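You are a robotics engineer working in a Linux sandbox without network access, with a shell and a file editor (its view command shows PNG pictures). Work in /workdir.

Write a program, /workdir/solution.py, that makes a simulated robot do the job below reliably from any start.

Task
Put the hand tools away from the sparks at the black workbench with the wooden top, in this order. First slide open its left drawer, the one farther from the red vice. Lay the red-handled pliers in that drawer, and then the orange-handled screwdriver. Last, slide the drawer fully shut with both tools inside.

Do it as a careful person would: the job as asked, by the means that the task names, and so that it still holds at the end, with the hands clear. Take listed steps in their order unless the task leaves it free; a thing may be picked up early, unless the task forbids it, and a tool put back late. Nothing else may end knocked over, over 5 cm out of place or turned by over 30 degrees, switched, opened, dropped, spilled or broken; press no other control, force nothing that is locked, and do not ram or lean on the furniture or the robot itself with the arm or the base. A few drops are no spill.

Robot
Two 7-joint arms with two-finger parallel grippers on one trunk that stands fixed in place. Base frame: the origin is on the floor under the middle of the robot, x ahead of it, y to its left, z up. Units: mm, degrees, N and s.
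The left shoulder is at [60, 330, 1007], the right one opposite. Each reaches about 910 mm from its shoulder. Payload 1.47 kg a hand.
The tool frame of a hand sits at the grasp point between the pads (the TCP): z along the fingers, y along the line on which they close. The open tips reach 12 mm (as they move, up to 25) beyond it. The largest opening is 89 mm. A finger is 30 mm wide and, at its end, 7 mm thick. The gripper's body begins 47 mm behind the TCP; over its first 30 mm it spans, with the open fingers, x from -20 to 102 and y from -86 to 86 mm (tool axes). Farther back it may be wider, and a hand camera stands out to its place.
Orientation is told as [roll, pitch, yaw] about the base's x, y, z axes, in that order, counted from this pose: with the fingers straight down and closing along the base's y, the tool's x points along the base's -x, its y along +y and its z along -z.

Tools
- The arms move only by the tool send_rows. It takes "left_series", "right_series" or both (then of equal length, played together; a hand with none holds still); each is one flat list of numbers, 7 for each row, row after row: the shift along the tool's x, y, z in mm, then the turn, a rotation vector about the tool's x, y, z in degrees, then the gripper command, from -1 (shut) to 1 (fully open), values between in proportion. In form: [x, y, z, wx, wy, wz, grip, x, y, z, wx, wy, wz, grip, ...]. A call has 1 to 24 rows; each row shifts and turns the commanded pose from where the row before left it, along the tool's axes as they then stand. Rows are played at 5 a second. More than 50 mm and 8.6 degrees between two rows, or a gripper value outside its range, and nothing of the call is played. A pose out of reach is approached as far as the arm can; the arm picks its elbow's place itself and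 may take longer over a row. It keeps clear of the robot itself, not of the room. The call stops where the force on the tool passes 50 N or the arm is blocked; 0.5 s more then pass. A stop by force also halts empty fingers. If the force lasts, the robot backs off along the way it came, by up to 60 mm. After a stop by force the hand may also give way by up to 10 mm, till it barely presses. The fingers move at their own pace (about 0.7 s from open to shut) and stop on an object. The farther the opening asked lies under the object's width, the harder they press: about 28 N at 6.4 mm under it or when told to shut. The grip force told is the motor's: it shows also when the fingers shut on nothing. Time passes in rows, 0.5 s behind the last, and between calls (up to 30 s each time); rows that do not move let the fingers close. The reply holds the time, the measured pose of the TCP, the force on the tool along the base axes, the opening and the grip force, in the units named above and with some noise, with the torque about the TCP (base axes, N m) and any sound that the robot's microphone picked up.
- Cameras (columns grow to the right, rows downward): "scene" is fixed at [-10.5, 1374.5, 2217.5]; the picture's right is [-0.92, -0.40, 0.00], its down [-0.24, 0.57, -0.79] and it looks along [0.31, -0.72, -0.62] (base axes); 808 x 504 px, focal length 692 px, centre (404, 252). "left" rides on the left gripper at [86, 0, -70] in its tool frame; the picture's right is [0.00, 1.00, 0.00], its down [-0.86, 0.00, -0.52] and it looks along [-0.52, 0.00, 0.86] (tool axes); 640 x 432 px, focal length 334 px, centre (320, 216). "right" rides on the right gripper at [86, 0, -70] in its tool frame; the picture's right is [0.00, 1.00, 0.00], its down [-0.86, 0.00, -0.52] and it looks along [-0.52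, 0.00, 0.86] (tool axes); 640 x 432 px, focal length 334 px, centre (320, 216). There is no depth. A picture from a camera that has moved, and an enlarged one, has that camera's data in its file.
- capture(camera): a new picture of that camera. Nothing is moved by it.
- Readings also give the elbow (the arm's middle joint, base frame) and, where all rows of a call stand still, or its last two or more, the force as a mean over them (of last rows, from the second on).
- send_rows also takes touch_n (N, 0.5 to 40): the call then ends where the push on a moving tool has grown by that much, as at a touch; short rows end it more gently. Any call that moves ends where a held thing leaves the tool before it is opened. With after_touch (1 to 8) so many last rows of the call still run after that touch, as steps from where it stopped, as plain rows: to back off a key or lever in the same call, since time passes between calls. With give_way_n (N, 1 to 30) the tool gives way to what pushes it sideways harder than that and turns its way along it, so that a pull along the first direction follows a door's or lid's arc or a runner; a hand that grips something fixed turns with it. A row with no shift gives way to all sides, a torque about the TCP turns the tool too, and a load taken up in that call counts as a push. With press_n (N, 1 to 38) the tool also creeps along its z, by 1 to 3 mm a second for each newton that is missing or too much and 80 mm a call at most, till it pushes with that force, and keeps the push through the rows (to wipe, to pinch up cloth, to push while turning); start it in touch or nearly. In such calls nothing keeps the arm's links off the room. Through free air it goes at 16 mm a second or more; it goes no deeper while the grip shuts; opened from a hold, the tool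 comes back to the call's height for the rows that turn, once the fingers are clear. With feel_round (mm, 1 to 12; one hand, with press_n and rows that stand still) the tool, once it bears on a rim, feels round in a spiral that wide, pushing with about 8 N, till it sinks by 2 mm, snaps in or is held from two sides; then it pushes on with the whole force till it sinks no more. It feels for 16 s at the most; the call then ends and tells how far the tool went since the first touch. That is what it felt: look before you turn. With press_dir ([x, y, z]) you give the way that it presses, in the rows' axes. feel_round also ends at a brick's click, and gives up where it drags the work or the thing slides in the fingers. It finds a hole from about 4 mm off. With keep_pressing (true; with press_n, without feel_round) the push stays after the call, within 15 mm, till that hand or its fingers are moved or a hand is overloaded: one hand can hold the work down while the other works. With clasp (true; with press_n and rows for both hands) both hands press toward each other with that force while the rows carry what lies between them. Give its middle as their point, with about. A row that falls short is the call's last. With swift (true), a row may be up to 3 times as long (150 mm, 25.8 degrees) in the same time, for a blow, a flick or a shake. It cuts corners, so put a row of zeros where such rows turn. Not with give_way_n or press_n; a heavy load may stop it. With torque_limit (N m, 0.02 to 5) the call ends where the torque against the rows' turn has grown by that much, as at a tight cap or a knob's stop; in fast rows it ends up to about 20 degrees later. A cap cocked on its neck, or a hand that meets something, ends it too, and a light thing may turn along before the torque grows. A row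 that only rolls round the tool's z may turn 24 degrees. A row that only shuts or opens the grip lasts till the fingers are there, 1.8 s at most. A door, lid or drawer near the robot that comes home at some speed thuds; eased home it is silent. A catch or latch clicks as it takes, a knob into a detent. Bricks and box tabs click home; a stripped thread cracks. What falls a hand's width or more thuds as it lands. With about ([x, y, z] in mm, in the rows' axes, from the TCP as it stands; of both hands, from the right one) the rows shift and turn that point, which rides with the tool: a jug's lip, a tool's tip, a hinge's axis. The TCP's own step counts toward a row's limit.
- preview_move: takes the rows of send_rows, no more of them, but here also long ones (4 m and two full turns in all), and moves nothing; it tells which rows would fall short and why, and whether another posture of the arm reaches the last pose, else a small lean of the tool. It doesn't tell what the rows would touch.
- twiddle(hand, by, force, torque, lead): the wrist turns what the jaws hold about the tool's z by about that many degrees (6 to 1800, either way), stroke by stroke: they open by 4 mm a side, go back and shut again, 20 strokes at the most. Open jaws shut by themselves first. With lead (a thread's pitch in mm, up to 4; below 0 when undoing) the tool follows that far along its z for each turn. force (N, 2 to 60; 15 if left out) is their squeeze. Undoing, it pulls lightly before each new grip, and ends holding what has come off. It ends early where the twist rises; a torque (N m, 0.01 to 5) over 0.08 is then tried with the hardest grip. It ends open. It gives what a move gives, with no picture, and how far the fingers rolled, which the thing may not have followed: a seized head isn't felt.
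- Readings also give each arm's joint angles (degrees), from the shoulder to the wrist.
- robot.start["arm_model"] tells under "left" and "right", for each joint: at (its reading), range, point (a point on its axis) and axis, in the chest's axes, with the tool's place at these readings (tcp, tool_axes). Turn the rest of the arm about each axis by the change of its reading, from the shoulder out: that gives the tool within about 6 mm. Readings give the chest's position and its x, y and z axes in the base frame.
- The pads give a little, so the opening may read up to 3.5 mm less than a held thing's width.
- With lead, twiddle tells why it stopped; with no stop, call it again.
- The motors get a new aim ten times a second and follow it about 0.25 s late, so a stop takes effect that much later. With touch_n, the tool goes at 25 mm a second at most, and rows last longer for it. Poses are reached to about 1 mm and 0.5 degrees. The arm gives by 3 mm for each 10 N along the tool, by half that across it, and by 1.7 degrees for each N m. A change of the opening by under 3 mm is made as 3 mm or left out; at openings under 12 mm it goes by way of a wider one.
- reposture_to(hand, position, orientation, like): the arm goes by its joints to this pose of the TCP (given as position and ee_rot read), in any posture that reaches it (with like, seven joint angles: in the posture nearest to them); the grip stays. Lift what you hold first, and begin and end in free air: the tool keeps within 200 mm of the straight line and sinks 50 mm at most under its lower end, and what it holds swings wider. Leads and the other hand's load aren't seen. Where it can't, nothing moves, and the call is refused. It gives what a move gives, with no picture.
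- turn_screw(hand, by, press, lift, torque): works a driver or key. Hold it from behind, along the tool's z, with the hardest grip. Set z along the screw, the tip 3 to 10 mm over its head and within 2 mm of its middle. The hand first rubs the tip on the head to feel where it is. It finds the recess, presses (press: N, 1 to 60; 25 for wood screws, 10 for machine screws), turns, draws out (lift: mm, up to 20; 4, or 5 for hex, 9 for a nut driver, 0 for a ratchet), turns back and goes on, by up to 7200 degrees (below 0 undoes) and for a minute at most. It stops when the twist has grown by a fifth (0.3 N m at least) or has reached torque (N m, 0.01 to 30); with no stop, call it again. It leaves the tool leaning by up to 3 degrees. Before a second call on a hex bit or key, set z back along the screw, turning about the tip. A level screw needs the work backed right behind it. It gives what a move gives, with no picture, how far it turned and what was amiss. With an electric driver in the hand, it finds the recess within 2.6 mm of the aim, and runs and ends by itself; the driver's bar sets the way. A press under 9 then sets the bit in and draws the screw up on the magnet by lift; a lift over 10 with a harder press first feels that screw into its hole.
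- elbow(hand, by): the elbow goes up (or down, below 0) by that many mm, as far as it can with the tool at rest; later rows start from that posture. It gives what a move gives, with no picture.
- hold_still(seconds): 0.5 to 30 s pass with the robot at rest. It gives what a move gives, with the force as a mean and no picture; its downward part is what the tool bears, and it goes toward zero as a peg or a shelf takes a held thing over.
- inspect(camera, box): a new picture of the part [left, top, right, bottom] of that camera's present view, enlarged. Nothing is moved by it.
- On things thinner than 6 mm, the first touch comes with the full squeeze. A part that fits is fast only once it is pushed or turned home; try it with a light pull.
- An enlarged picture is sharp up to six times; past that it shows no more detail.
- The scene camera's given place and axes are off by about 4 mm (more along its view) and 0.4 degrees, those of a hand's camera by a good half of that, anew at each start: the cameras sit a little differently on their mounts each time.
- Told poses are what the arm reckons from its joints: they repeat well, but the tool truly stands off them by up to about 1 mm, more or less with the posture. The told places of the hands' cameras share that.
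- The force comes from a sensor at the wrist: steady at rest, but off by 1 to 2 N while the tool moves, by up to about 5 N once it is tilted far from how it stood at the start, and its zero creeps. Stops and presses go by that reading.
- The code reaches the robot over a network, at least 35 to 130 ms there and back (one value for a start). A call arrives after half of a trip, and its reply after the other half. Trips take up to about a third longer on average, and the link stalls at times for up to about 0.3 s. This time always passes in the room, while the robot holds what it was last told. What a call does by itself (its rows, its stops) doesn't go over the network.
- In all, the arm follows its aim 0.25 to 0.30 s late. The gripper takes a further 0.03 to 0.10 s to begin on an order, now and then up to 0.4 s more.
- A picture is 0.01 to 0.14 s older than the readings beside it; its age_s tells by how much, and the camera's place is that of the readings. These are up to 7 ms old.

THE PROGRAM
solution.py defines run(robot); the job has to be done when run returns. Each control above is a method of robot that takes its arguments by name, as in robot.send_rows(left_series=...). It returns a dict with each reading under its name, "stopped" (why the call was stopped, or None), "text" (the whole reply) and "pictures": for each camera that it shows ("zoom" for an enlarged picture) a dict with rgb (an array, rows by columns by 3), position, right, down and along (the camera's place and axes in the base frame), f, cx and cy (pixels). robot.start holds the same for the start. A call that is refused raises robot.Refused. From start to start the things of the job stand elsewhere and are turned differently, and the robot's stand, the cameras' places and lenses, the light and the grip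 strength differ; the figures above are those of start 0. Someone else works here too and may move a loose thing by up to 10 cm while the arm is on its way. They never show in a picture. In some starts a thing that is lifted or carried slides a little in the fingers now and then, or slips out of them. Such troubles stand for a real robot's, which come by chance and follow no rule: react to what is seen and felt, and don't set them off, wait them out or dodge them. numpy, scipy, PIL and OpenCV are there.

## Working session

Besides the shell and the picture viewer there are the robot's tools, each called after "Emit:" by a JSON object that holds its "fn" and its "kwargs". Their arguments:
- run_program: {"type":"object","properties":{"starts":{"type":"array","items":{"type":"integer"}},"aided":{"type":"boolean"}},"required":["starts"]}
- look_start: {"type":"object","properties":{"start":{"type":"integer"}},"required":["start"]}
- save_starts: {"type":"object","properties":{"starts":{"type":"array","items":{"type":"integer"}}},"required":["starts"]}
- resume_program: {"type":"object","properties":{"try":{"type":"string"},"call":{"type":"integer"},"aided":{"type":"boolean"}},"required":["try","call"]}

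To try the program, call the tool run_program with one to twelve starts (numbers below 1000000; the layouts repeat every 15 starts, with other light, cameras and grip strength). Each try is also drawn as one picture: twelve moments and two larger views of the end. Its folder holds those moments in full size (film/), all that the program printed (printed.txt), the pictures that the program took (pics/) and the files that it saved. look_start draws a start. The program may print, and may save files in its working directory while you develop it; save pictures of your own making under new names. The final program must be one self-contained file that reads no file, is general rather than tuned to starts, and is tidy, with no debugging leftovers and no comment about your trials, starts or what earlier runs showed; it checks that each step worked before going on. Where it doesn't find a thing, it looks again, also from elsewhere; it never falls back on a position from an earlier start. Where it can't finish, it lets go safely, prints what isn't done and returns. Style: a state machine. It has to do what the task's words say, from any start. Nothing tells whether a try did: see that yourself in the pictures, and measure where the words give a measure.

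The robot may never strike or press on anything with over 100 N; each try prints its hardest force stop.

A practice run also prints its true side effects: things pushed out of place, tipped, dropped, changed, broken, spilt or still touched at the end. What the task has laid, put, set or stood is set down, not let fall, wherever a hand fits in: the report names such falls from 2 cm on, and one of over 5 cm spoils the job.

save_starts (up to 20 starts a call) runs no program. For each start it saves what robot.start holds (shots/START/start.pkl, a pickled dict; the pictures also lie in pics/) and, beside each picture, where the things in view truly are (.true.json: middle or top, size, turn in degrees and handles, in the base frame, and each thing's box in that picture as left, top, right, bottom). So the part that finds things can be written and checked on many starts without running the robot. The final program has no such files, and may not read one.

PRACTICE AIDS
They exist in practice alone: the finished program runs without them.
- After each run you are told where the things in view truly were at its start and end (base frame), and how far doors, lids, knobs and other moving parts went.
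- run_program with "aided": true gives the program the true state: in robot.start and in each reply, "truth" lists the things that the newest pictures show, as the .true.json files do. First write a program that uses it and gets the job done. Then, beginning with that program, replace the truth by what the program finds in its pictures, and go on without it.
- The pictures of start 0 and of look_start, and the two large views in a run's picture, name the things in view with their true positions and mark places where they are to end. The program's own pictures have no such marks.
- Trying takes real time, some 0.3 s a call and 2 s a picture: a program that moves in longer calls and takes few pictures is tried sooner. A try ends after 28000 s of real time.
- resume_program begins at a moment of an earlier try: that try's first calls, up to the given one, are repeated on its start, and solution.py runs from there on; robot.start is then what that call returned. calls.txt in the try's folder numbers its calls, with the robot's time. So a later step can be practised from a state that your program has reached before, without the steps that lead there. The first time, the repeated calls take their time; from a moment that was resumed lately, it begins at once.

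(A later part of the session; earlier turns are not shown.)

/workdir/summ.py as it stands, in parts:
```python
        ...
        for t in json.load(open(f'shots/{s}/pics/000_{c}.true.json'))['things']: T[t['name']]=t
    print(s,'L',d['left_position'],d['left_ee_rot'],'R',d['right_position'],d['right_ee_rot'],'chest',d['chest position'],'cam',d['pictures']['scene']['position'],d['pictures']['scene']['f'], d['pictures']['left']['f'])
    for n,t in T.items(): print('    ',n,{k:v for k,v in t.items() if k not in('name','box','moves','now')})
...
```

View /workdir/pics/m_scene_0.png

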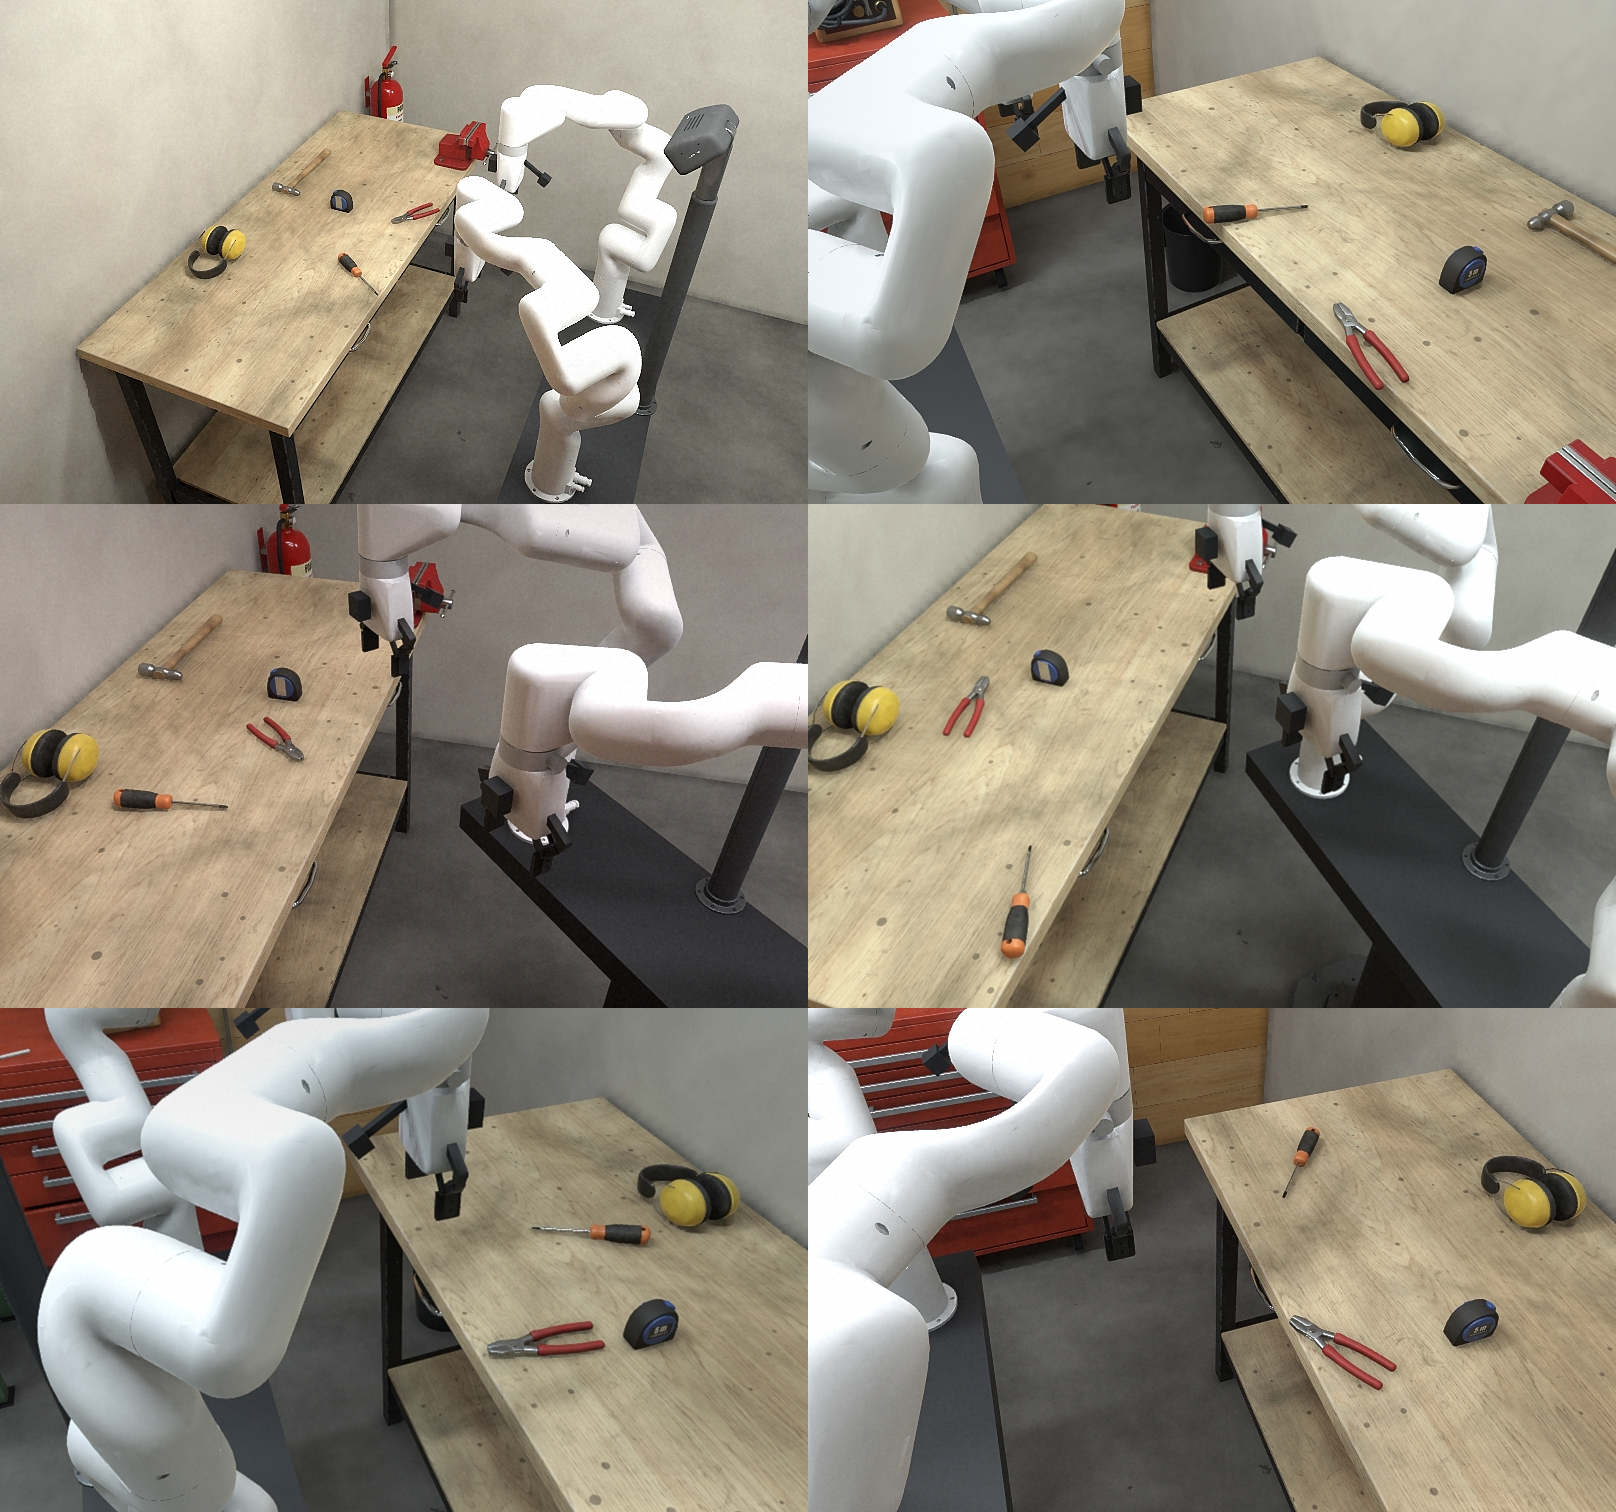

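View /workdir/pics/m_scene_1.png

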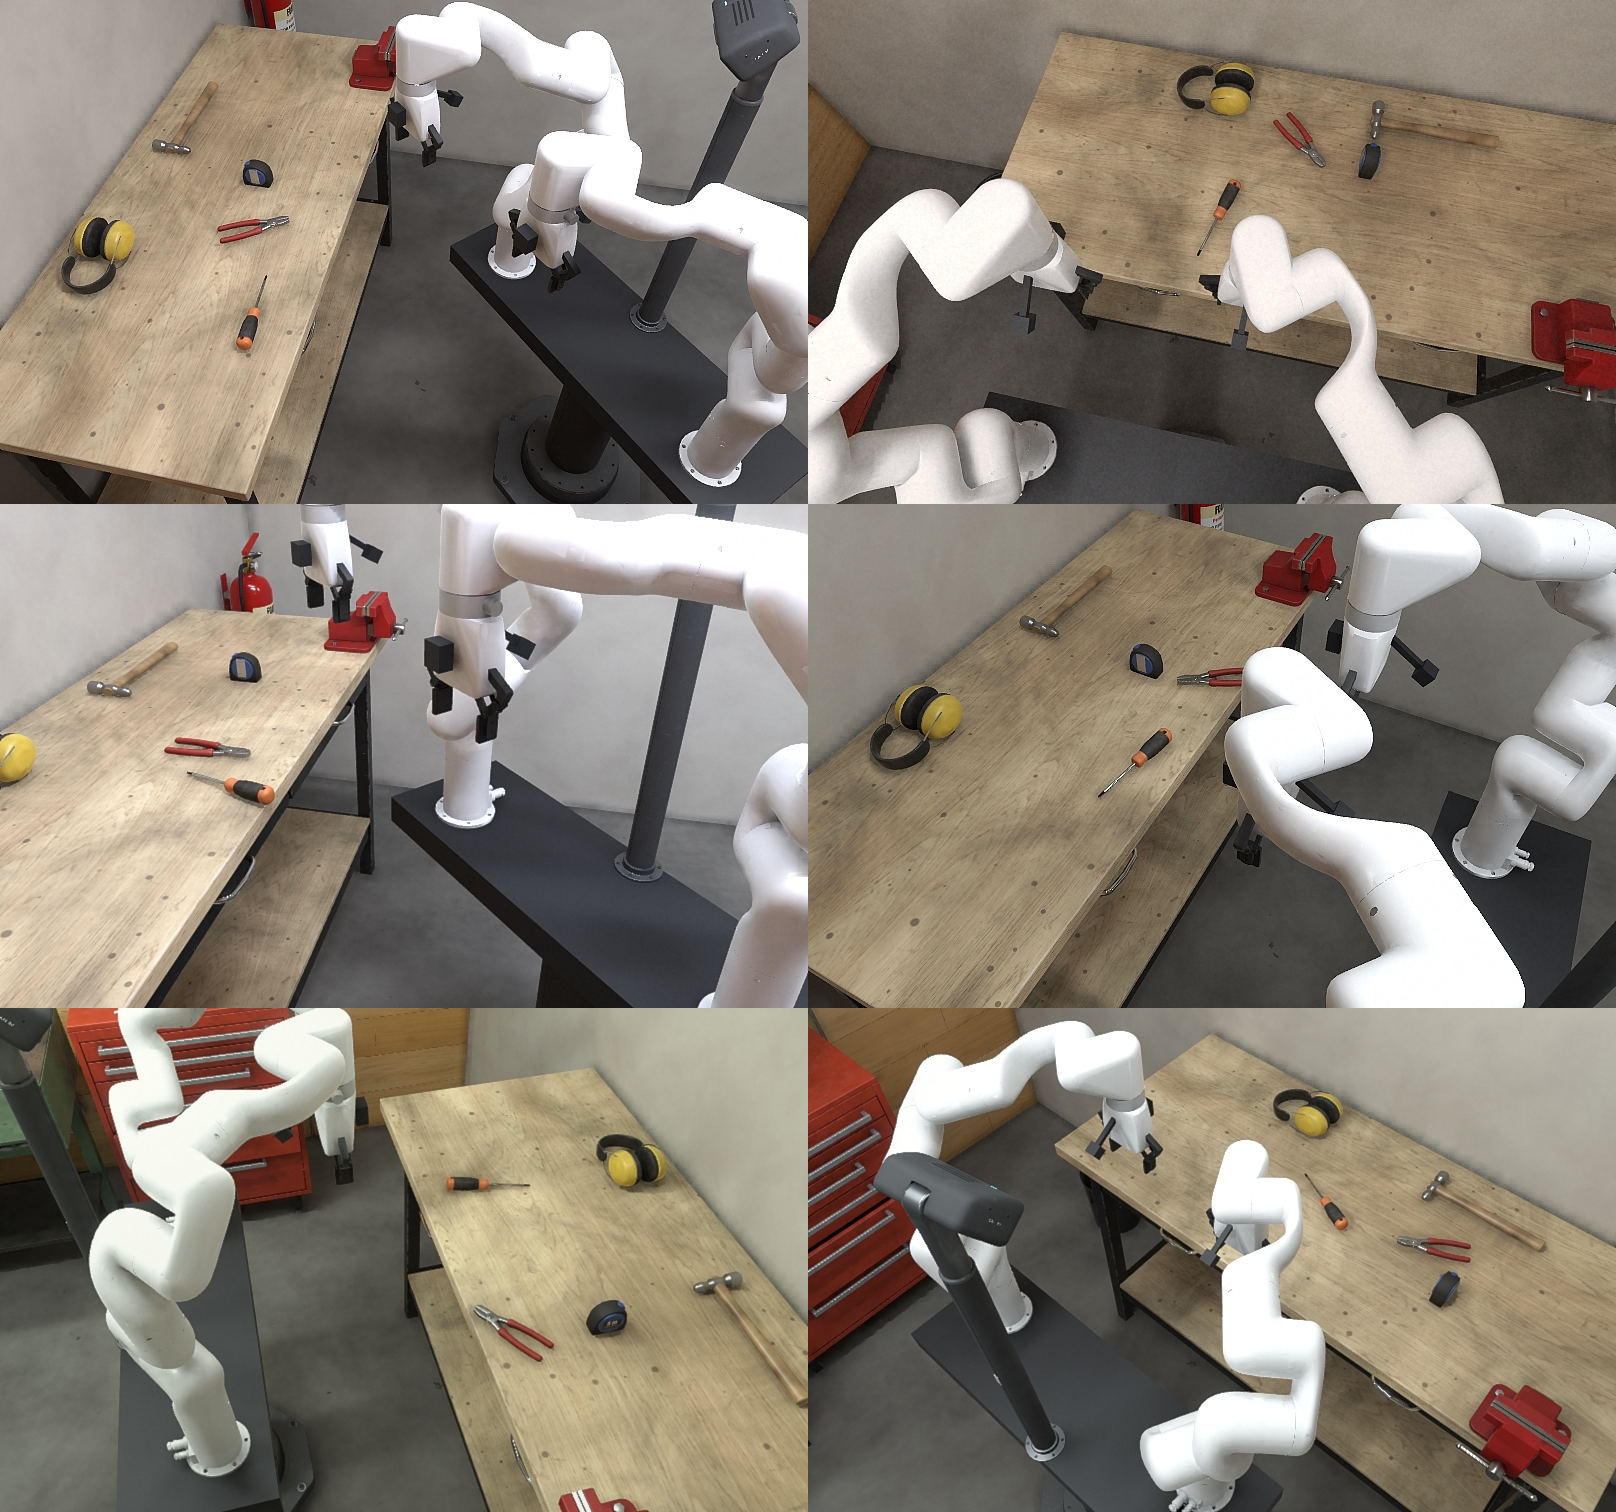

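View /workdir/pics/m_scene_2.png

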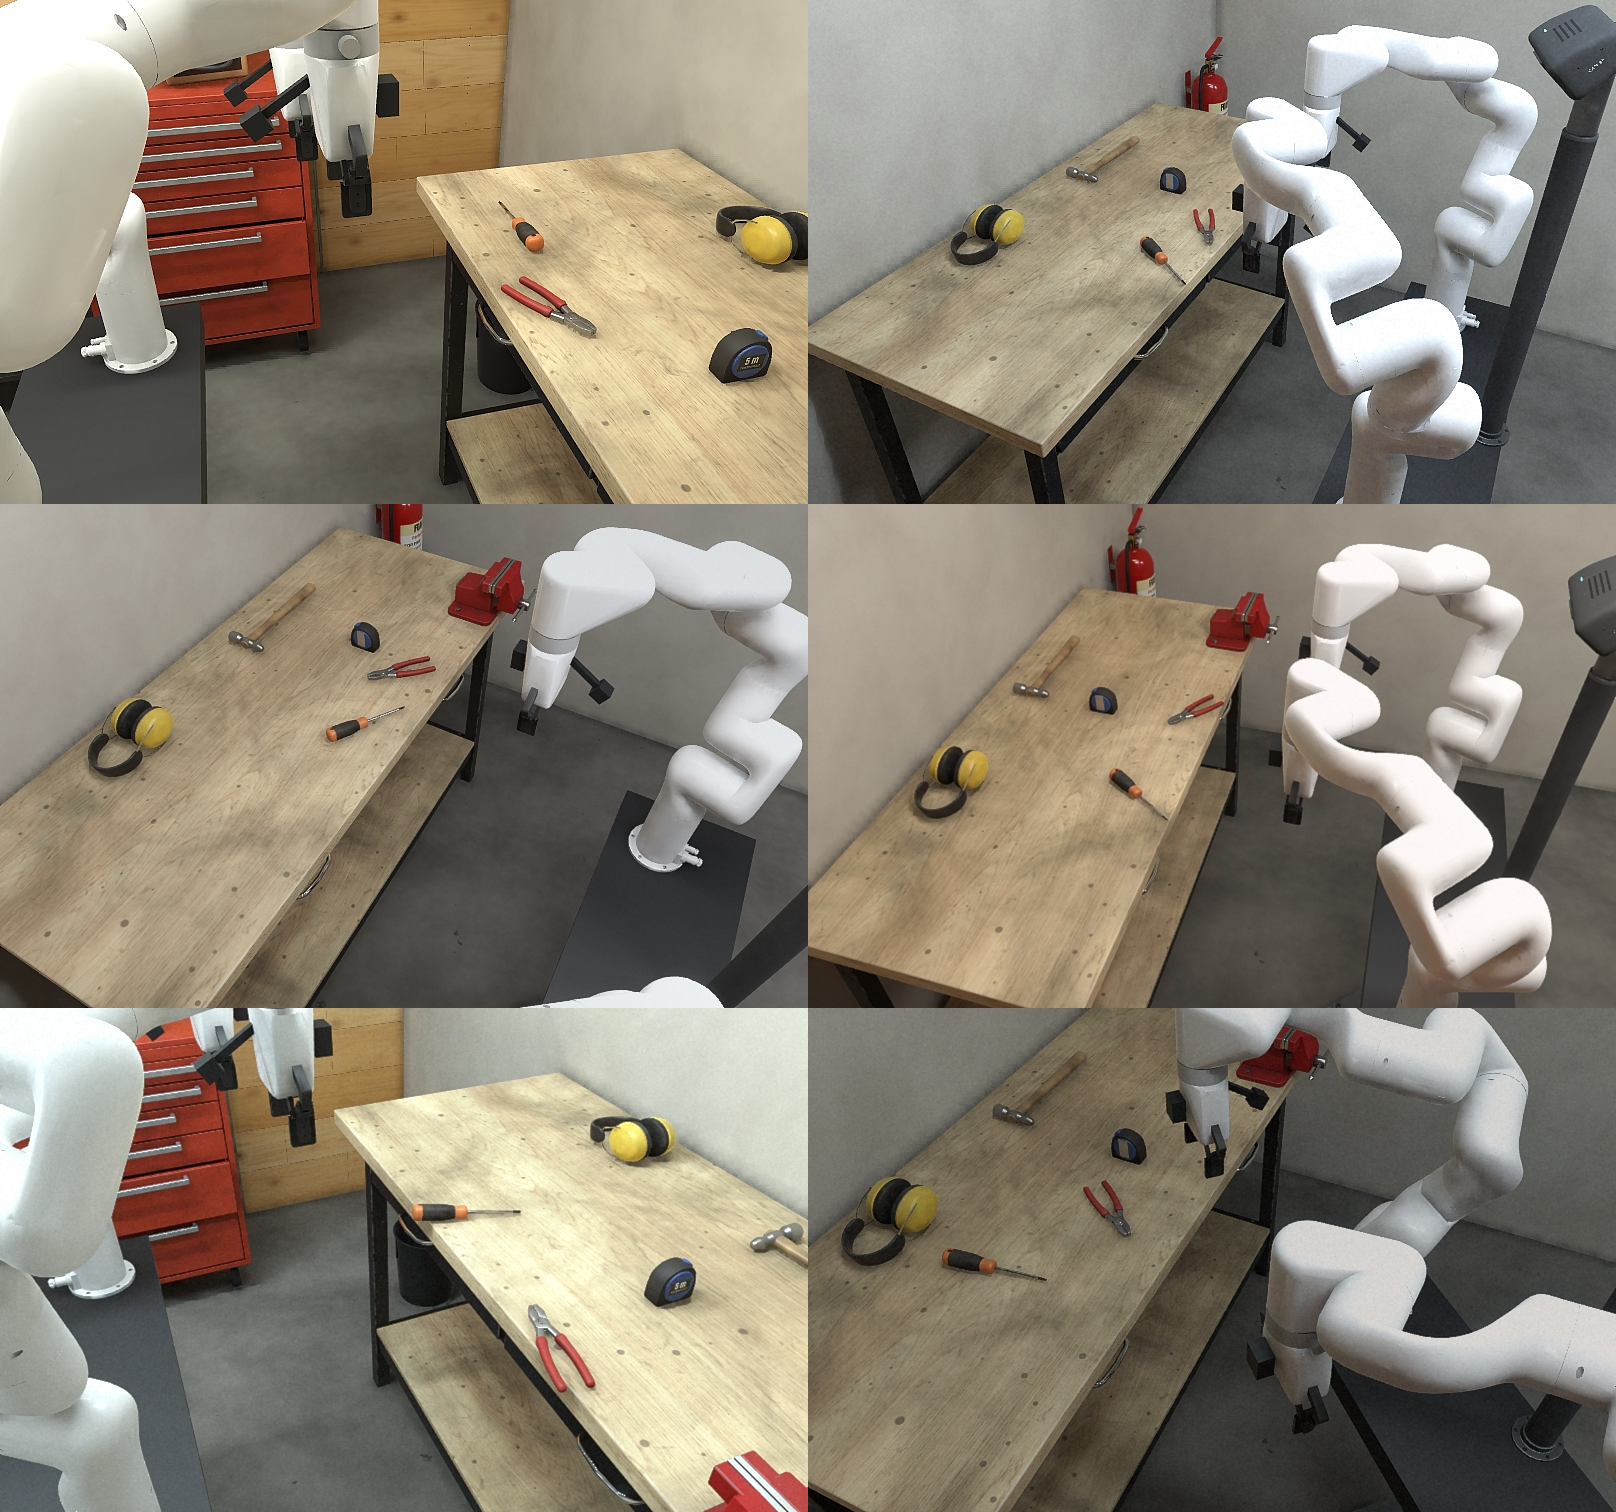

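View /workdir/pics/m_left_0.png

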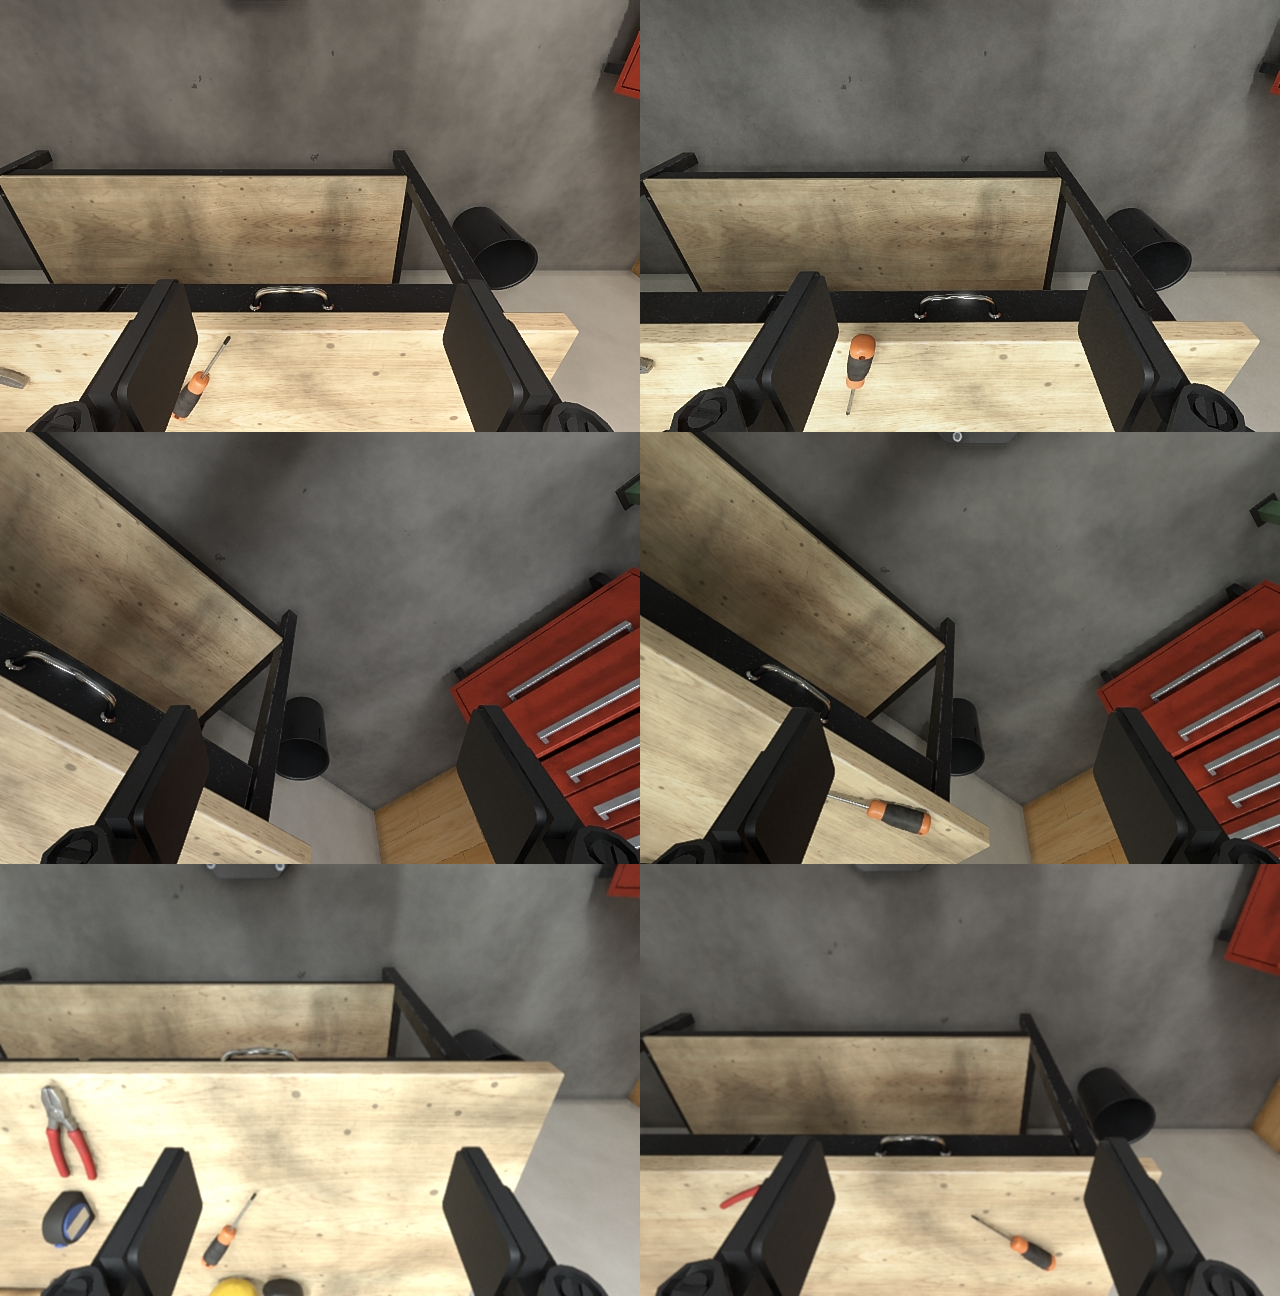

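View /workdir/pics/m_right_0.png

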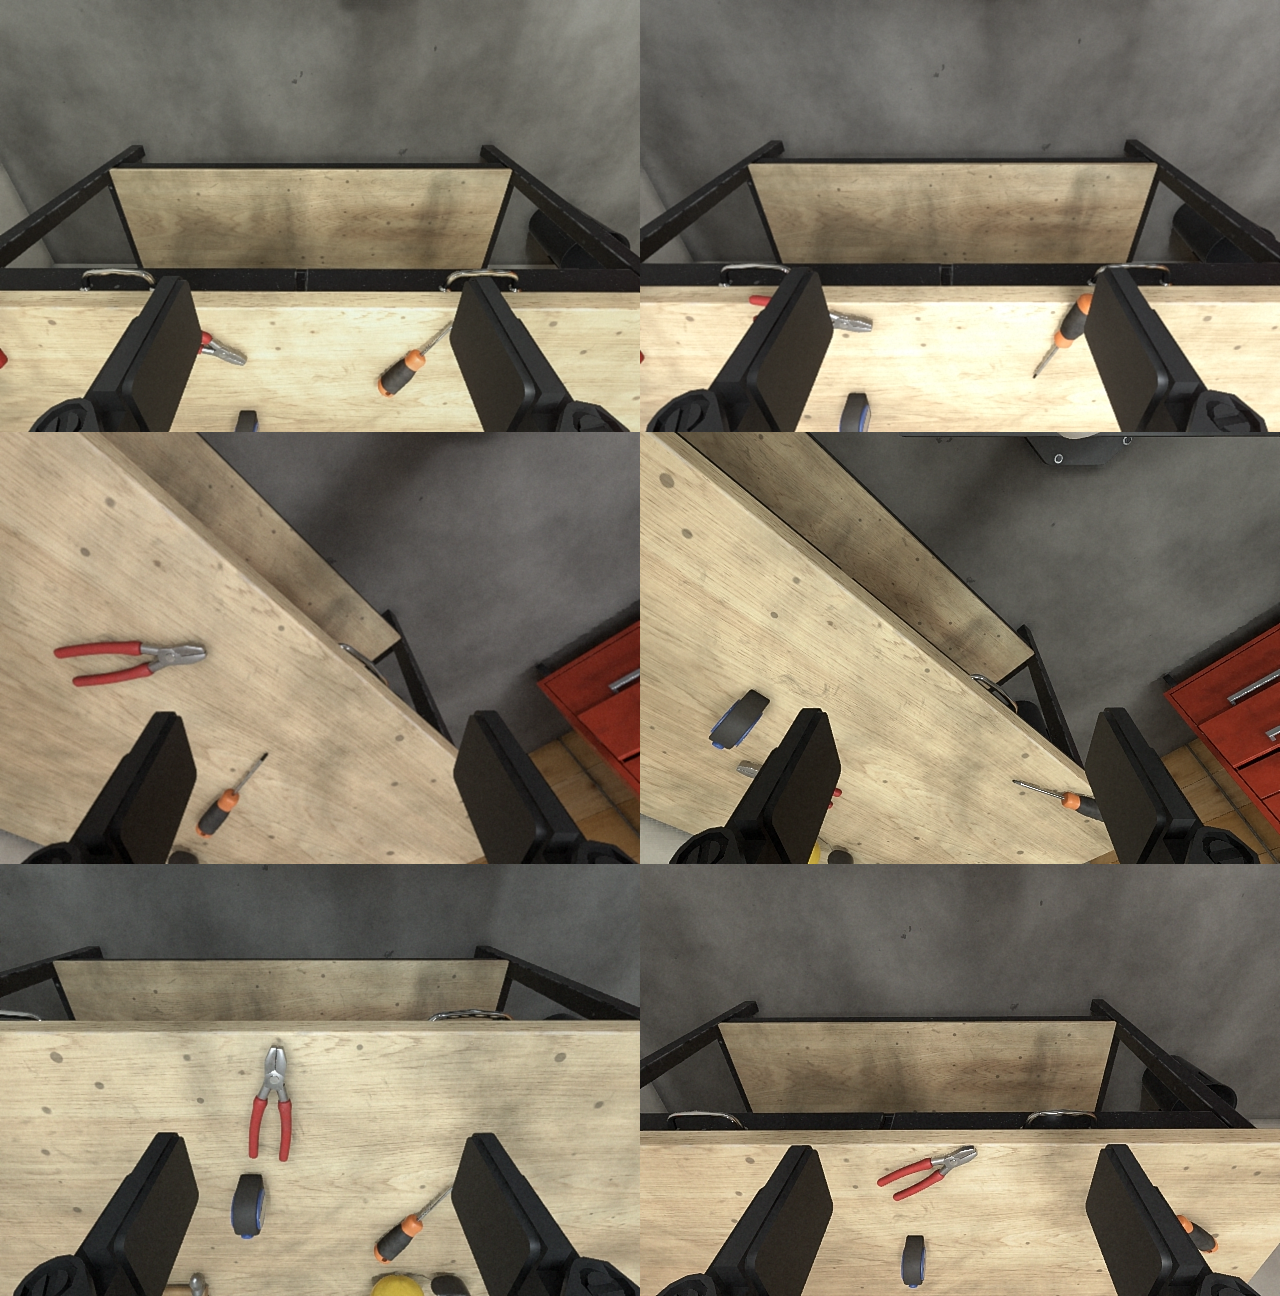

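```bash
cd /workdir; mkdir -p dev; cat > dev/u.py <<'E'
import pickle, json, numpy as np, cv2
from PIL import Image
def load(s): return pickle.load(open(f'/workdir/shots/{s}/start.pkl','rb'))
def truth(s):
    T={}
    for c in ['scene','left','right']:
        for t in json.load(open(f'/workdir/shots/{s}/pics/000_{c}.true.json'))['things']: T[t['name']]=t
    return T
def proj(p,P):
    d=np.asarray(P,float)-p['position']
    z=d@p['along']
    return np.stack([p['cx']+p['f']*(d@p['right'])/z,p['cy']+p['f']*(d@p['down'])/z],-1),z
def ray(p,u,v):
    return np.array(p['along'])+(u-p['cx'])/p['f']*np.array(p['right'])+(v-p['cy'])/p['f']*np.array(p['down'])
def hit(p,u,v,z):
    r=ray(p,u,v); return p['position']+r*(z-p['position'][2])/r[2]
def ortho(p,x0,x1,y0,y1,z,res):
    xs=np.arange(x1,x0,-res); ys=np.arange(y1,y0,-res)
    X,Y=np.meshgrid(xs,ys,indexing='ij')
    uv,d=proj(p,np.stack([X,Y,np.full_like(X,z)],-1).astype(float))
    uv[d<=0]=-10
    return cv2.remap(p['rgb'],(uv[...,0]-.5).astype('f4'),(uv[...,1]-.5).astype('f4'),cv2.INTER_LINEAR)
def loadpic(path):
    j=json.load(open(path.replace('.png','.json')))
    p={k:(np.array(v) if isinstance(v,list) else v) for k,v in j.items()}
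    p['rgb']=np.array(Image.open(path).convert('RGB')); return p
E
cat > dev/o1.py <<'E'
from u import *
out=[]
for s,c in [(0,'scene'),(15,'scene'),(0,'left')]:
    p=load(s)['pictures'][c]
    im=ortho(p,500,1400,-1200,700,900,2.).copy()
    for x in range(500,1400,100): cv2.line(im,(0,(1400-x)//2),(20,(1400-x)//2),(0,0,255),1); cv2.putText(im,str(x),(22,(1400-x)//2),0,.4,(0,0,255))
    for y in range(-1200,700,100): cv2.line(im,((700-y)//2,0),((700-y)//2,20),(0,0,255),1); cv2.putText(im,str(y),((700-y)//2,30),0,.4,(0,0,255))
    out.append(im)
Image.fromarray(np.vstack(out)).save('/workdir/pics/o.png')
p=load(0)['pictures']['left']
print(hit(p,578,332,900),hit(p,300,330,900),hit(p,565,313,860),hit(p,300,312.5,860))
E
cd dev; python3 o1.py
```

```text
[650.49954981 548.5126018  900.        ] [645.55892091 151.90274286 900.        ] [655.43222685 557.03288833 860.        ] [653.66954867 149.68745599 860.        ]
```

View /workdir/pics/o.png

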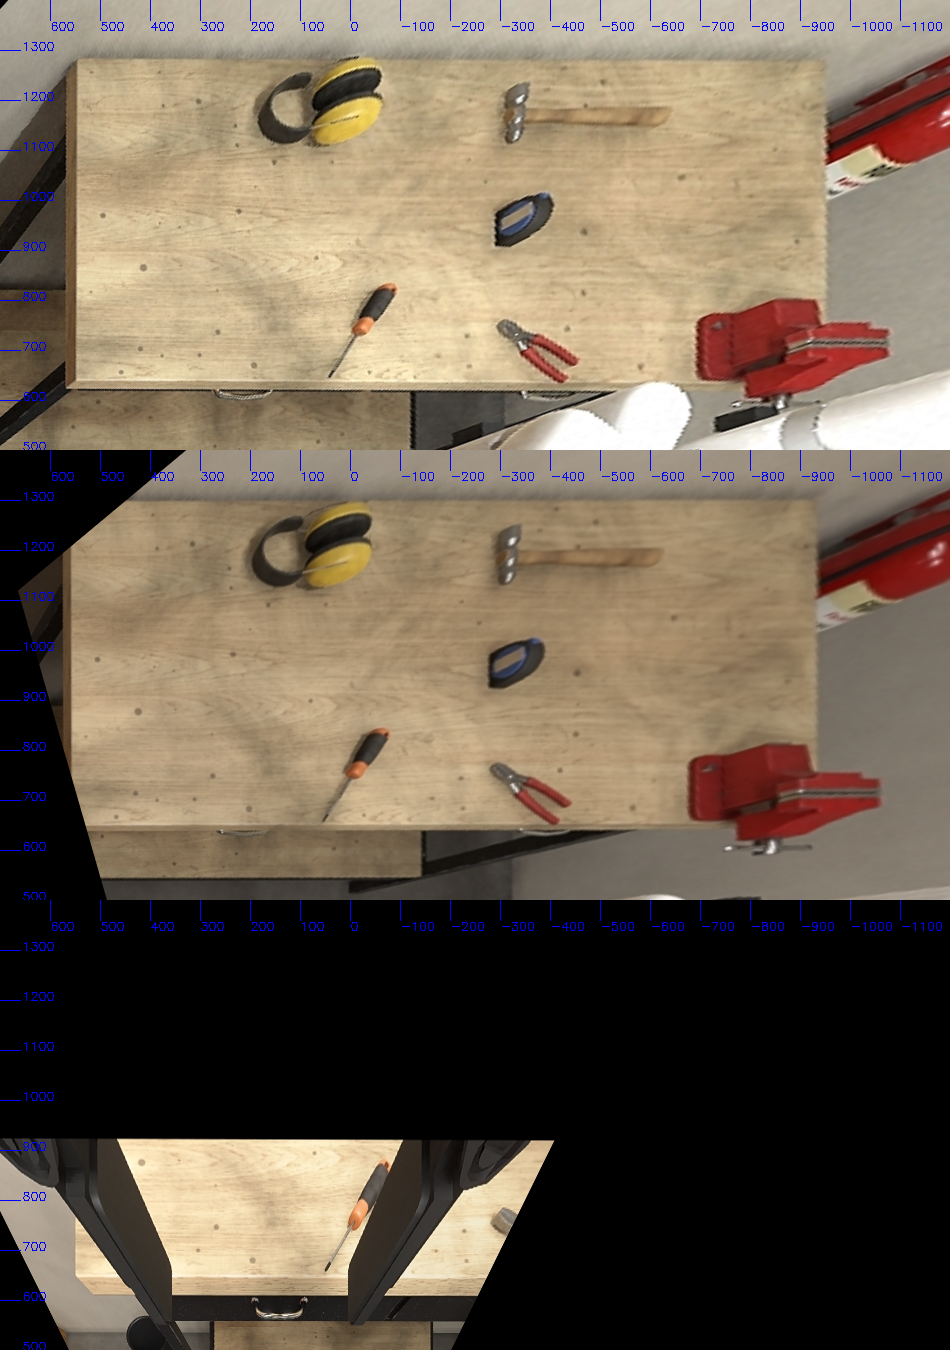

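```bash
cd /workdir/dev; cat > kin.py <<'E'
import numpy as np
from scipy.spatial.transform import Rotation as Rot
def rotm(ax,a):
    x,y,z=ax; c,s=np.cos(a),np.sin(a); C=1-c
    return np.array([[c+x*x*C,x*y*C-z*s,x*z*C+y*s],[y*x*C+z*s,c+y*y*C,y*z*C-x*s],[z*x*C-y*s,z*y*C+x*s,c+z*z*C]])
class Kin:
    def __init__(s,start,hand):
        m=start['arm_model'][hand]; c=np.array(start['chest position'])
        s.q0=np.array(m['at']); s.lim=np.array(m['range']); s.pt=np.array(m['point'])+c
        s.ax=np.array(m['axis']); s.ax/=np.linalg.norm(s.ax,axis=1)[:,None]
        s.tcp=np.array(m['tcp'])+c; s.R=np.array(m['tool_axes']).T
    def fk(s,q):
        R=np.eye(3); t=np.zeros(3); P=[];A=[]
        for i in range(7):
            P.append(R@s.pt[i]+t); A.append(R@s.ax[i])
            r=rotm(s.ax[i],np.radians(q[i]-s.q0[i]))
            t=t+R@(s.pt[i]-r@s.pt[i]); R=R@r
        return R@s.tcp+t,R@s.R,np.array(P),np.array(A)
    def ik(s,p,R,q,n=80):
        q=np.array(q,float)
        for _ in range(n):
            pp,RR,P,A=s.fk(q)
            e=np.r_[p-pp,200*Rot.from_matrix(R@RR.T).as_rotvec()]
            if np.linalg.norm(e)<.3: return q
            J=np.vstack([np.cross(A,pp-P).T,200*A.T])
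            d=np.degrees(J.T@np.linalg.solve(J@J.T+100*np.eye(6),e))
            d*=min(1,20/np.abs(d).max())
            q=np.clip(q+d,s.lim[:,0]+2,s.lim[:,1]-2)
        return None
E
cat > k1.py <<'E'
from u import *; from kin import *
np.set_printoptions(precision=1,suppress=True,linewidth=150)
d=load(0)
for h in ['left','right']:
    k=Kin(d,h); p,R,P,A=k.fk(np.zeros(7)); print(h,p,'\n',R,'\n',P,'\n',A)
for s in range(15):
    d=load(s); print(s,np.array(d['left_joint angles']),np.array(d['right_joint angles']), d['arm_model']['left']['axis'][0], d['arm_model']['right']['axis'][0])
E
python3 k1.py
```

```text
left [ -41.   330.2 1889.3] 
 [[-1.  0.  0.]
 [-0. -1. -0.]
 [ 0. -0.  1.]] 
 [[  59.9  330.1 1007. ]
 [  59.9  330.1 1007. ]
 [  59.9  330.1 1300. ]
 [ 112.4  330.1 1300. ]
 [  34.9  330.1 1642.6]
 [  34.9  330.1 1642.6]
 [ -41.   330.1 1739.6]] 
 [[ 0.  0. -1.]
 [-0.  1.  0.]
 [-0.  0. -1.]
 [-0.  1.  0.]
 [-0.  0. -1.]
 [-0.  1.  0.]
 [-0.  0. -1.]]
right [ -41.1 -329.8 1889.3] 
 [[-1.  0. -0.]
 [-0. -1. -0.]
 [-0. -0.  1.]] 
 [[  59.9 -329.9 1007. ]
 [  59.9 -329.9 1007. ]
 [  59.9 -329.9 1300. ]
 [ 112.4 -329.9 1300. ]
 [  34.9 -330.  1642.5]
 [  34.9 -330.  1642.5]
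 [ -41.1 -329.9 1739.5]] 
 [[ 0.  0.  1.]
 [ 0.  1.  0.]
 [ 0. -0.  1.]
 [ 0.  1.  0.]
 [-0. -0.  1.]
 [ 0.  1.  0.]
 [-0. -0.  1.]]
0 [  55.   -28.8  -18.5  111.7   -8.9   95.9 -142.3] [  66.   -24.4  -25.   101.6  -10.2  100.5 -139. ] [0.0, 0.0, -1.0] [0.0, 0.0, 1.0]
1 [  67.7  -33.4  -27.   116.5  -14.5   93.8 -136.3] [  52.5  -16.8  -14.6   99.    -4.2   97.2 -142.1] [0.0, 0.0, -1.0] [0.0, 0.0, 1.0]
2 [  49.2    4.9    0.    91.4   -0.2   83.6 -130.8] [-59.9 -30.8  24.1 108.9  12.3  99.5 143.2] [0.0, 0.0, -1.0] [0.0, 0.0, 1.0]
3 [  51.7   -0.7    4.3   85.3    0.    95.4 -124. ] [-56.  -46.   17.3 109.   13.7 115.1 142. ] [0.0, 0.0, -1.0] [0.0, 0.0, 1.0]
4 [  68.9  -37.   -25.2  104.1  -15.8  109.5 -136.9] [  36.5   -9.7    1.2   93.3    0.2   96.4 -142.3] [0.0, 0.0, -1.0] [0.0, 0.0, 1.0]
5 [  81.6  -38.8  -30.4  101.2  -20.   112.3 -130.8] [  36.1   -2.6    3.6   77.9    0.1  104.6 -140.1] [0.0, 0.0, -1.0] [0.0, 0.0, 1.0]
6 [  50.2   -2.4    3.1   80.6    0.1  101.8 -126.6] [-57.  -36.6  22.2 104.8  13.9 109.1 145.8] [0.0, 0.0, -1.0] [0.0, 0.0, 1.0]
7 [  58.7  -34.6  -20.5  105.7  -12.1  106.9 -142. ] [  44.3  -13.3   -5.8  107.4   -1.3   85.9 -141.2] [0.0, 0.0, -1.0] [0.0, 0.0, 1.0]
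8 [  39.9   -4.7   12.9   89.4    1.1   95.2 -127.1] [-62.7 -37.3  20.1 107.2  12.7 108.  137.5] [0.0, 0.0, -1.0] [0.0, 0.0, 1.0]
9 [  64.2  -18.   -23.4  100.3   -7.1   96.4 -138.8] [  70.   -29.   -27.4  104.9  -13.1  101.1 -136.9] [0.0, 0.0, -1.0] [0.0, 0.0, 1.0]
10 [  84.1  -34.   -43.3  102.4  -23.1  102.6 -139.3] [  33.5   -7.5    3.4   84.4    0.4  103.1 -143.1] [0.0, 0.0, -1.0] [0.0, 0.0, 1.0]
11 [  57.5  -18.1  -18.9   96.7   -5.9  100.5 -141.5] [  61.8  -29.8  -23.1  115.1  -11.3   92.7 -139.1] [0.0, 0.0, -1.0] [0.0, 0.0, 1.0]
12 [  84.5  -49.   -40.9  114.   -30.8  104.7 -133.6] [  36.4   -3.2    3.8   81.5    0.2  101.8 -139.8] [0.0, 0.0, -1.0] [0.0, 0.0, 1.0]
13 [  73.9  -32.9  -29.6  109.7  -15.9   99.3 -134.5] [  60.6  -21.8  -21.3  102.1   -7.8   98.2 -140.4] [0.0, 0.0, -1.0] [0.0, 0.0, 1.0]
14 [-27.6 -11.7 -11.3  94.7  -2.3  96.7 141.1] [  70.5  -25.   -27.7  100.6  -11.6  101.7 -137.4] [0.0, 0.0, -1.0] [0.0, 0.0, 1.0]
```

```bash
cd /workdir/dev; cat > o2.py <<'E'
from u import *
out=[]
for s,c in [(6,'scene'),(10,'scene')]:
    p=load(s)['pictures'][c]
    im=ortho(p,-300,400,-600,600,740,2.).copy()
    for x in range(-300,400,50): cv2.line(im,(0,(400-x)//2),(20,(400-x)//2),(0,255,0),1); cv2.putText(im,str(x),(22,(400-x)//2),0,.4,(0,255,0))
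    for y in range(-600,600,100): cv2.line(im,((600-y)//2,0),((600-y)//2,20),(0,255,0),1); cv2.putText(im,str(y),((600-y)//2,30),0,.4,(0,255,0))
    out.append(im)
Image.fromarray(np.hstack(out)).save('/workdir/pics/o.png')
E
python3 o2.py
cat > /workdir/solution.py <<'E'
import numpy as np, pickle
from scipy.spatial.transform import Rotation as Rot
np.set_printoptions(precision=1,suppress=True,linewidth=150)
R0=np.diag([-1.,1,-1])
class A:
    def __init__(s,robot): s.r=robot; s.last=robot.start; s.g={'left':1.,'right':1.}
    def pose(s,h): return np.array(s.last[h+'_position']),Rot.from_euler('xyz',s.last[h+'_ee_rot'],degrees=True).as_matrix()@R0
    def rows(s,h,p1,R1,step=40,turn=7.5,g=None):
        p,R=s.pose(h); w=Rot.from_matrix(R.T@R1).as_rotvec()
        n=int(max(1,np.ceil(np.linalg.norm(p1-p)/step),np.ceil(np.degrees(np.linalg.norm(w))/turn)))
        out=[]; g=s.g[h] if g is None else g; s.g[h]=g
        for i in range(n):
            Ri=R@Rot.from_rotvec(w*i/n).as_matrix()
            out.append([*(Ri.T@(p1-p)/n),*np.degrees(w/n),g])
        return out
    def move(s,h,p1,R1,step=40,turn=7.5,g=None,**kw):
        rows=s.rows(h,np.array(p1,float),R1,step,turn,g)
        for i in range(0,len(rows),24):
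            s.last=s.r.send_rows(**{h+'_series':[float(v) for r in rows[i:i+24] for v in r]},**kw)
            if s.last['stopped']: break
        p,R=s.pose(h)
        print('move',h,np.array(p1),'err',p-p1,round(np.degrees(Rot.from_matrix(R.T@R1).magnitude()),1),'q',np.array(s.last[h+'_joint angles']),'F',s.last[h+'_force'],'open',s.last[h+'_opening'],s.last['stopped'],list(s.last.get('pictures',{})))
def frame(z,y):
    z=np.array(z,float); z/=np.linalg.norm(z); y=np.array(y,float); y-=z*(y@z); y/=np.linalg.norm(y)
    return np.c_[np.cross(y,z),y,z]
def run(robot):
    a=A(robot)
    H=np.array([663.,129,798])
    t=np.radians(20); z=np.array([np.cos(t),0,-np.sin(t)])
    for y in ([0,0,1],[0,0,-1]):
        R=frame(z,y); rows=a.rows('left',H-z*150,R,400,360)
        print(robot.preview_move(left_series=[float(v) for r in rows for v in r]))
    # pitched, camera below/behind
    t2=np.radians(45); z2=np.array([np.cos(t2),0,-np.sin(t2)])
    a.move('left',[450,129,1000],frame([0,0,-1],[0,1,0]))
    print(a.last['text'])
    print(robot.capture(camera='left')['text'])
    a.move('left',[500,129,900],frame([0,0,-1],[0,1,0]))
    robot.capture(camera='left')
    a.move('left',[560,129,800],frame([0,0,-1],[0,1,0]))
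    robot.capture(camera='left')
    robot.capture(camera='scene')
    a.move('left',[500,129,900],frame([0,0,-1],[0,1,0]))
    R=frame(z,[0,0,1])
    a.move('left',H-z*150,R)
    robot.capture(camera='left')
    robot.capture(camera='scene')
E
```

```text
(no output)
```

View /workdir/pics/o.png

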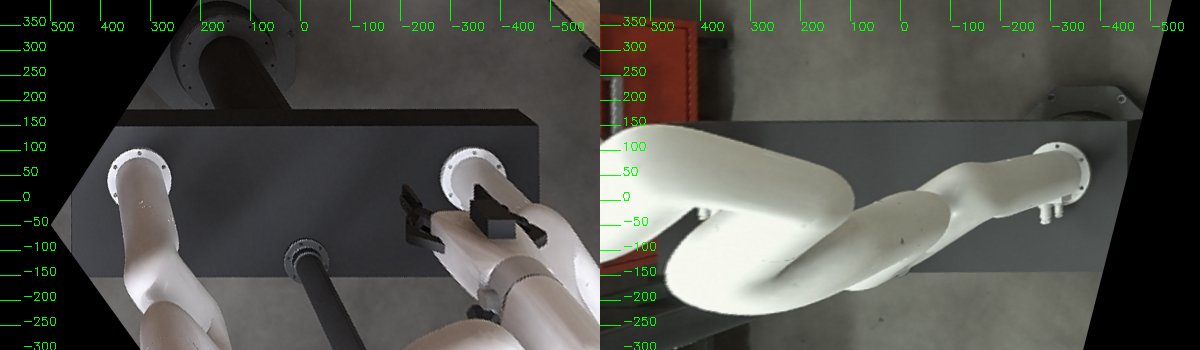

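Emit:
{"fn": "run_program", "kwargs": {"starts": [0], "aided": true}}

```text
start 0: the program ran to its end; ended at 10 s after 13 calls; force stops 0; side effects: none; picture: runs/002_start0/film.png
truly, at the start (base frame, mm): left workbench drawer middle [845.0, 129.0, 778.0], slid to 0.0 (shut 0.0, open 415.0); pliers middle [718.0, -360.0, 908.0], turned 56.0 degrees; cross screwdriver middle [737.0, -2.0, 915.0], turned 149.0 degrees
truly, at the end (base frame, mm): left workbench drawer middle [845.0, 129.0, 778.0], slid to 0.0 (shut 0.0, open 415.0); pliers middle [718.0, -360.0, 908.0], turned 56.0 degrees; cross screwdriver middle [737.0, -2.0, 915.0], turned 149.0 degrees
truly, parts that move: left workbench drawer slides from 0 (shut) to 415 (open) mm: 0 at the start, 0 to 0 on the way, 0 at the end
 'shut_open': [0.0, 415.0]}, {'name': 'pliers', 'centre': [718.0, -360.0, 908.0], 'size': [173.0, 40.0, 16.0], 'yaw': 56.0, 'tilt': 1, 'foot_top_z': [898.0, 917.0], 'handles': [[689.0, -390.0, 907.0]]}, {'name': 'cross screwdriver', 'centre': [737.0, -2.0, 915.0], 'size': [204.0, 34.0, 31.0], 'yaw': 149.0, 'tilt': 0, 'foot_top_z': [900.0, 931.0], 'handles': [[785.0, -31.0, 915.0]]}], 'pictures': {}}
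{'stopped': None, 'text': 'every row is in reach', 'every row is in reach': '', 'truth': [{'name': 'left workbench drawer', 'centre': [845.0, 129.0, 778.0], 'handles': [[663.0, 129.0, 798.0]], 'moves': 'slides', 'axis': [-1.0, 0.0, 0.0], 'now': 0.0, 'shut_open': [0.0, 415.0]}, {'name': 'pliers', 'centre': [718.0, -360.0, 908.0], 'size': [173.0, 40.0, 16.0], 'yaw': 56.0, 'tilt': 1, 'foot_top_z': [898.0, 917.0], 'handles': [[689.0, -390.0, 907.0]]}, {'name': 'cross screwdriver', 'centre': [737.0, -2.0, 915.0], 'size': [204.0, 34.0, 31.0], 'yaw': 149.0, 'tilt': 0, 'foot_top_z': [900.0, 931.0], 'handles': [[785.0, -31.0, 915.0]]}], 'pictures': {}}
move left [ 450  129 1000] err [ 0.7  0.  -0.1] 0.3 q [  54.9   -7.5  -26.3  118.7   -3.6   68.3 -149.7] F [0.2, -0.2, 0.1] open 88.8 None []
time_s: 1.8
left_position: [450.7, 129.0, 999.9]
left_ee_rot: [0.2, 0.2, 0.1]
left_force: [0.2, -0.2, 0.1]
left_ft_torque: [0.02, 0.02, 0.0]
left_opening: 88.8
left_grip_force: 0.0
left_joint angles: [54.9, -7.5, -26.3, 118.7, -3.6, 68.3, -149.7]
left_elbow: [84.0, 336.0, 1304.1]
right_position: [358.1, -157.9, 1184.7]
right_ee_rot: [0.1, 0.0, 0.2]
right_force: [0.0, -0.1, 0.1]
right_ft_torque: [0.02, 0.01, 0.0]
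right_opening: 88.8
right_grip_force: 0.0
right_joint angles: [66.0, -24.4, -24.9, 101.6, -10.2, 100.5, -139.0]
right_elbow: [49.0, -409.8, 1294.2]
left joints allow a turn about the tool's z of: [20.0, -320.0]
chest position: [0.0, 0.1, 1007.0]
chest axes: [[1.0, 0.0, -0.0001], [0.0, 1.0, 0.0], [0.0001, 0.0, 1.0]]
taken
move left [500 129 900] err [-0.7 -0.2 -0.3] 0.1 q [  51.5    7.8  -27.7  120.1    4.5   53.1 -158.8] F [0.1, 0.0, 0.1] open 88.8 None []
move left [560 129 800] err [ 0.9 -0.6  0.5] 0.1 q [  45.5   28.5  -25.5  111.1   17.1   44.1 -169.8] F [-0.1, 0.0, 0.1] open 88.8 None []
move left [500 129 900] err [-0.6  1.1 -0.6] 0.5 q [  52.1    7.3  -28.4  120.9    4.4   52.1 -158.8] F [-0.3, -0.2, -0.3] open 88.8 None []
move left [522.  129.  849.3] err [ 0.3 -0.7  0.7] 0.4 q [  67.    12.3  -31.8  145.2 -136.2   46.9 -102.2] F [0.6, -1.0, -2.2] open 88.8 None []
```

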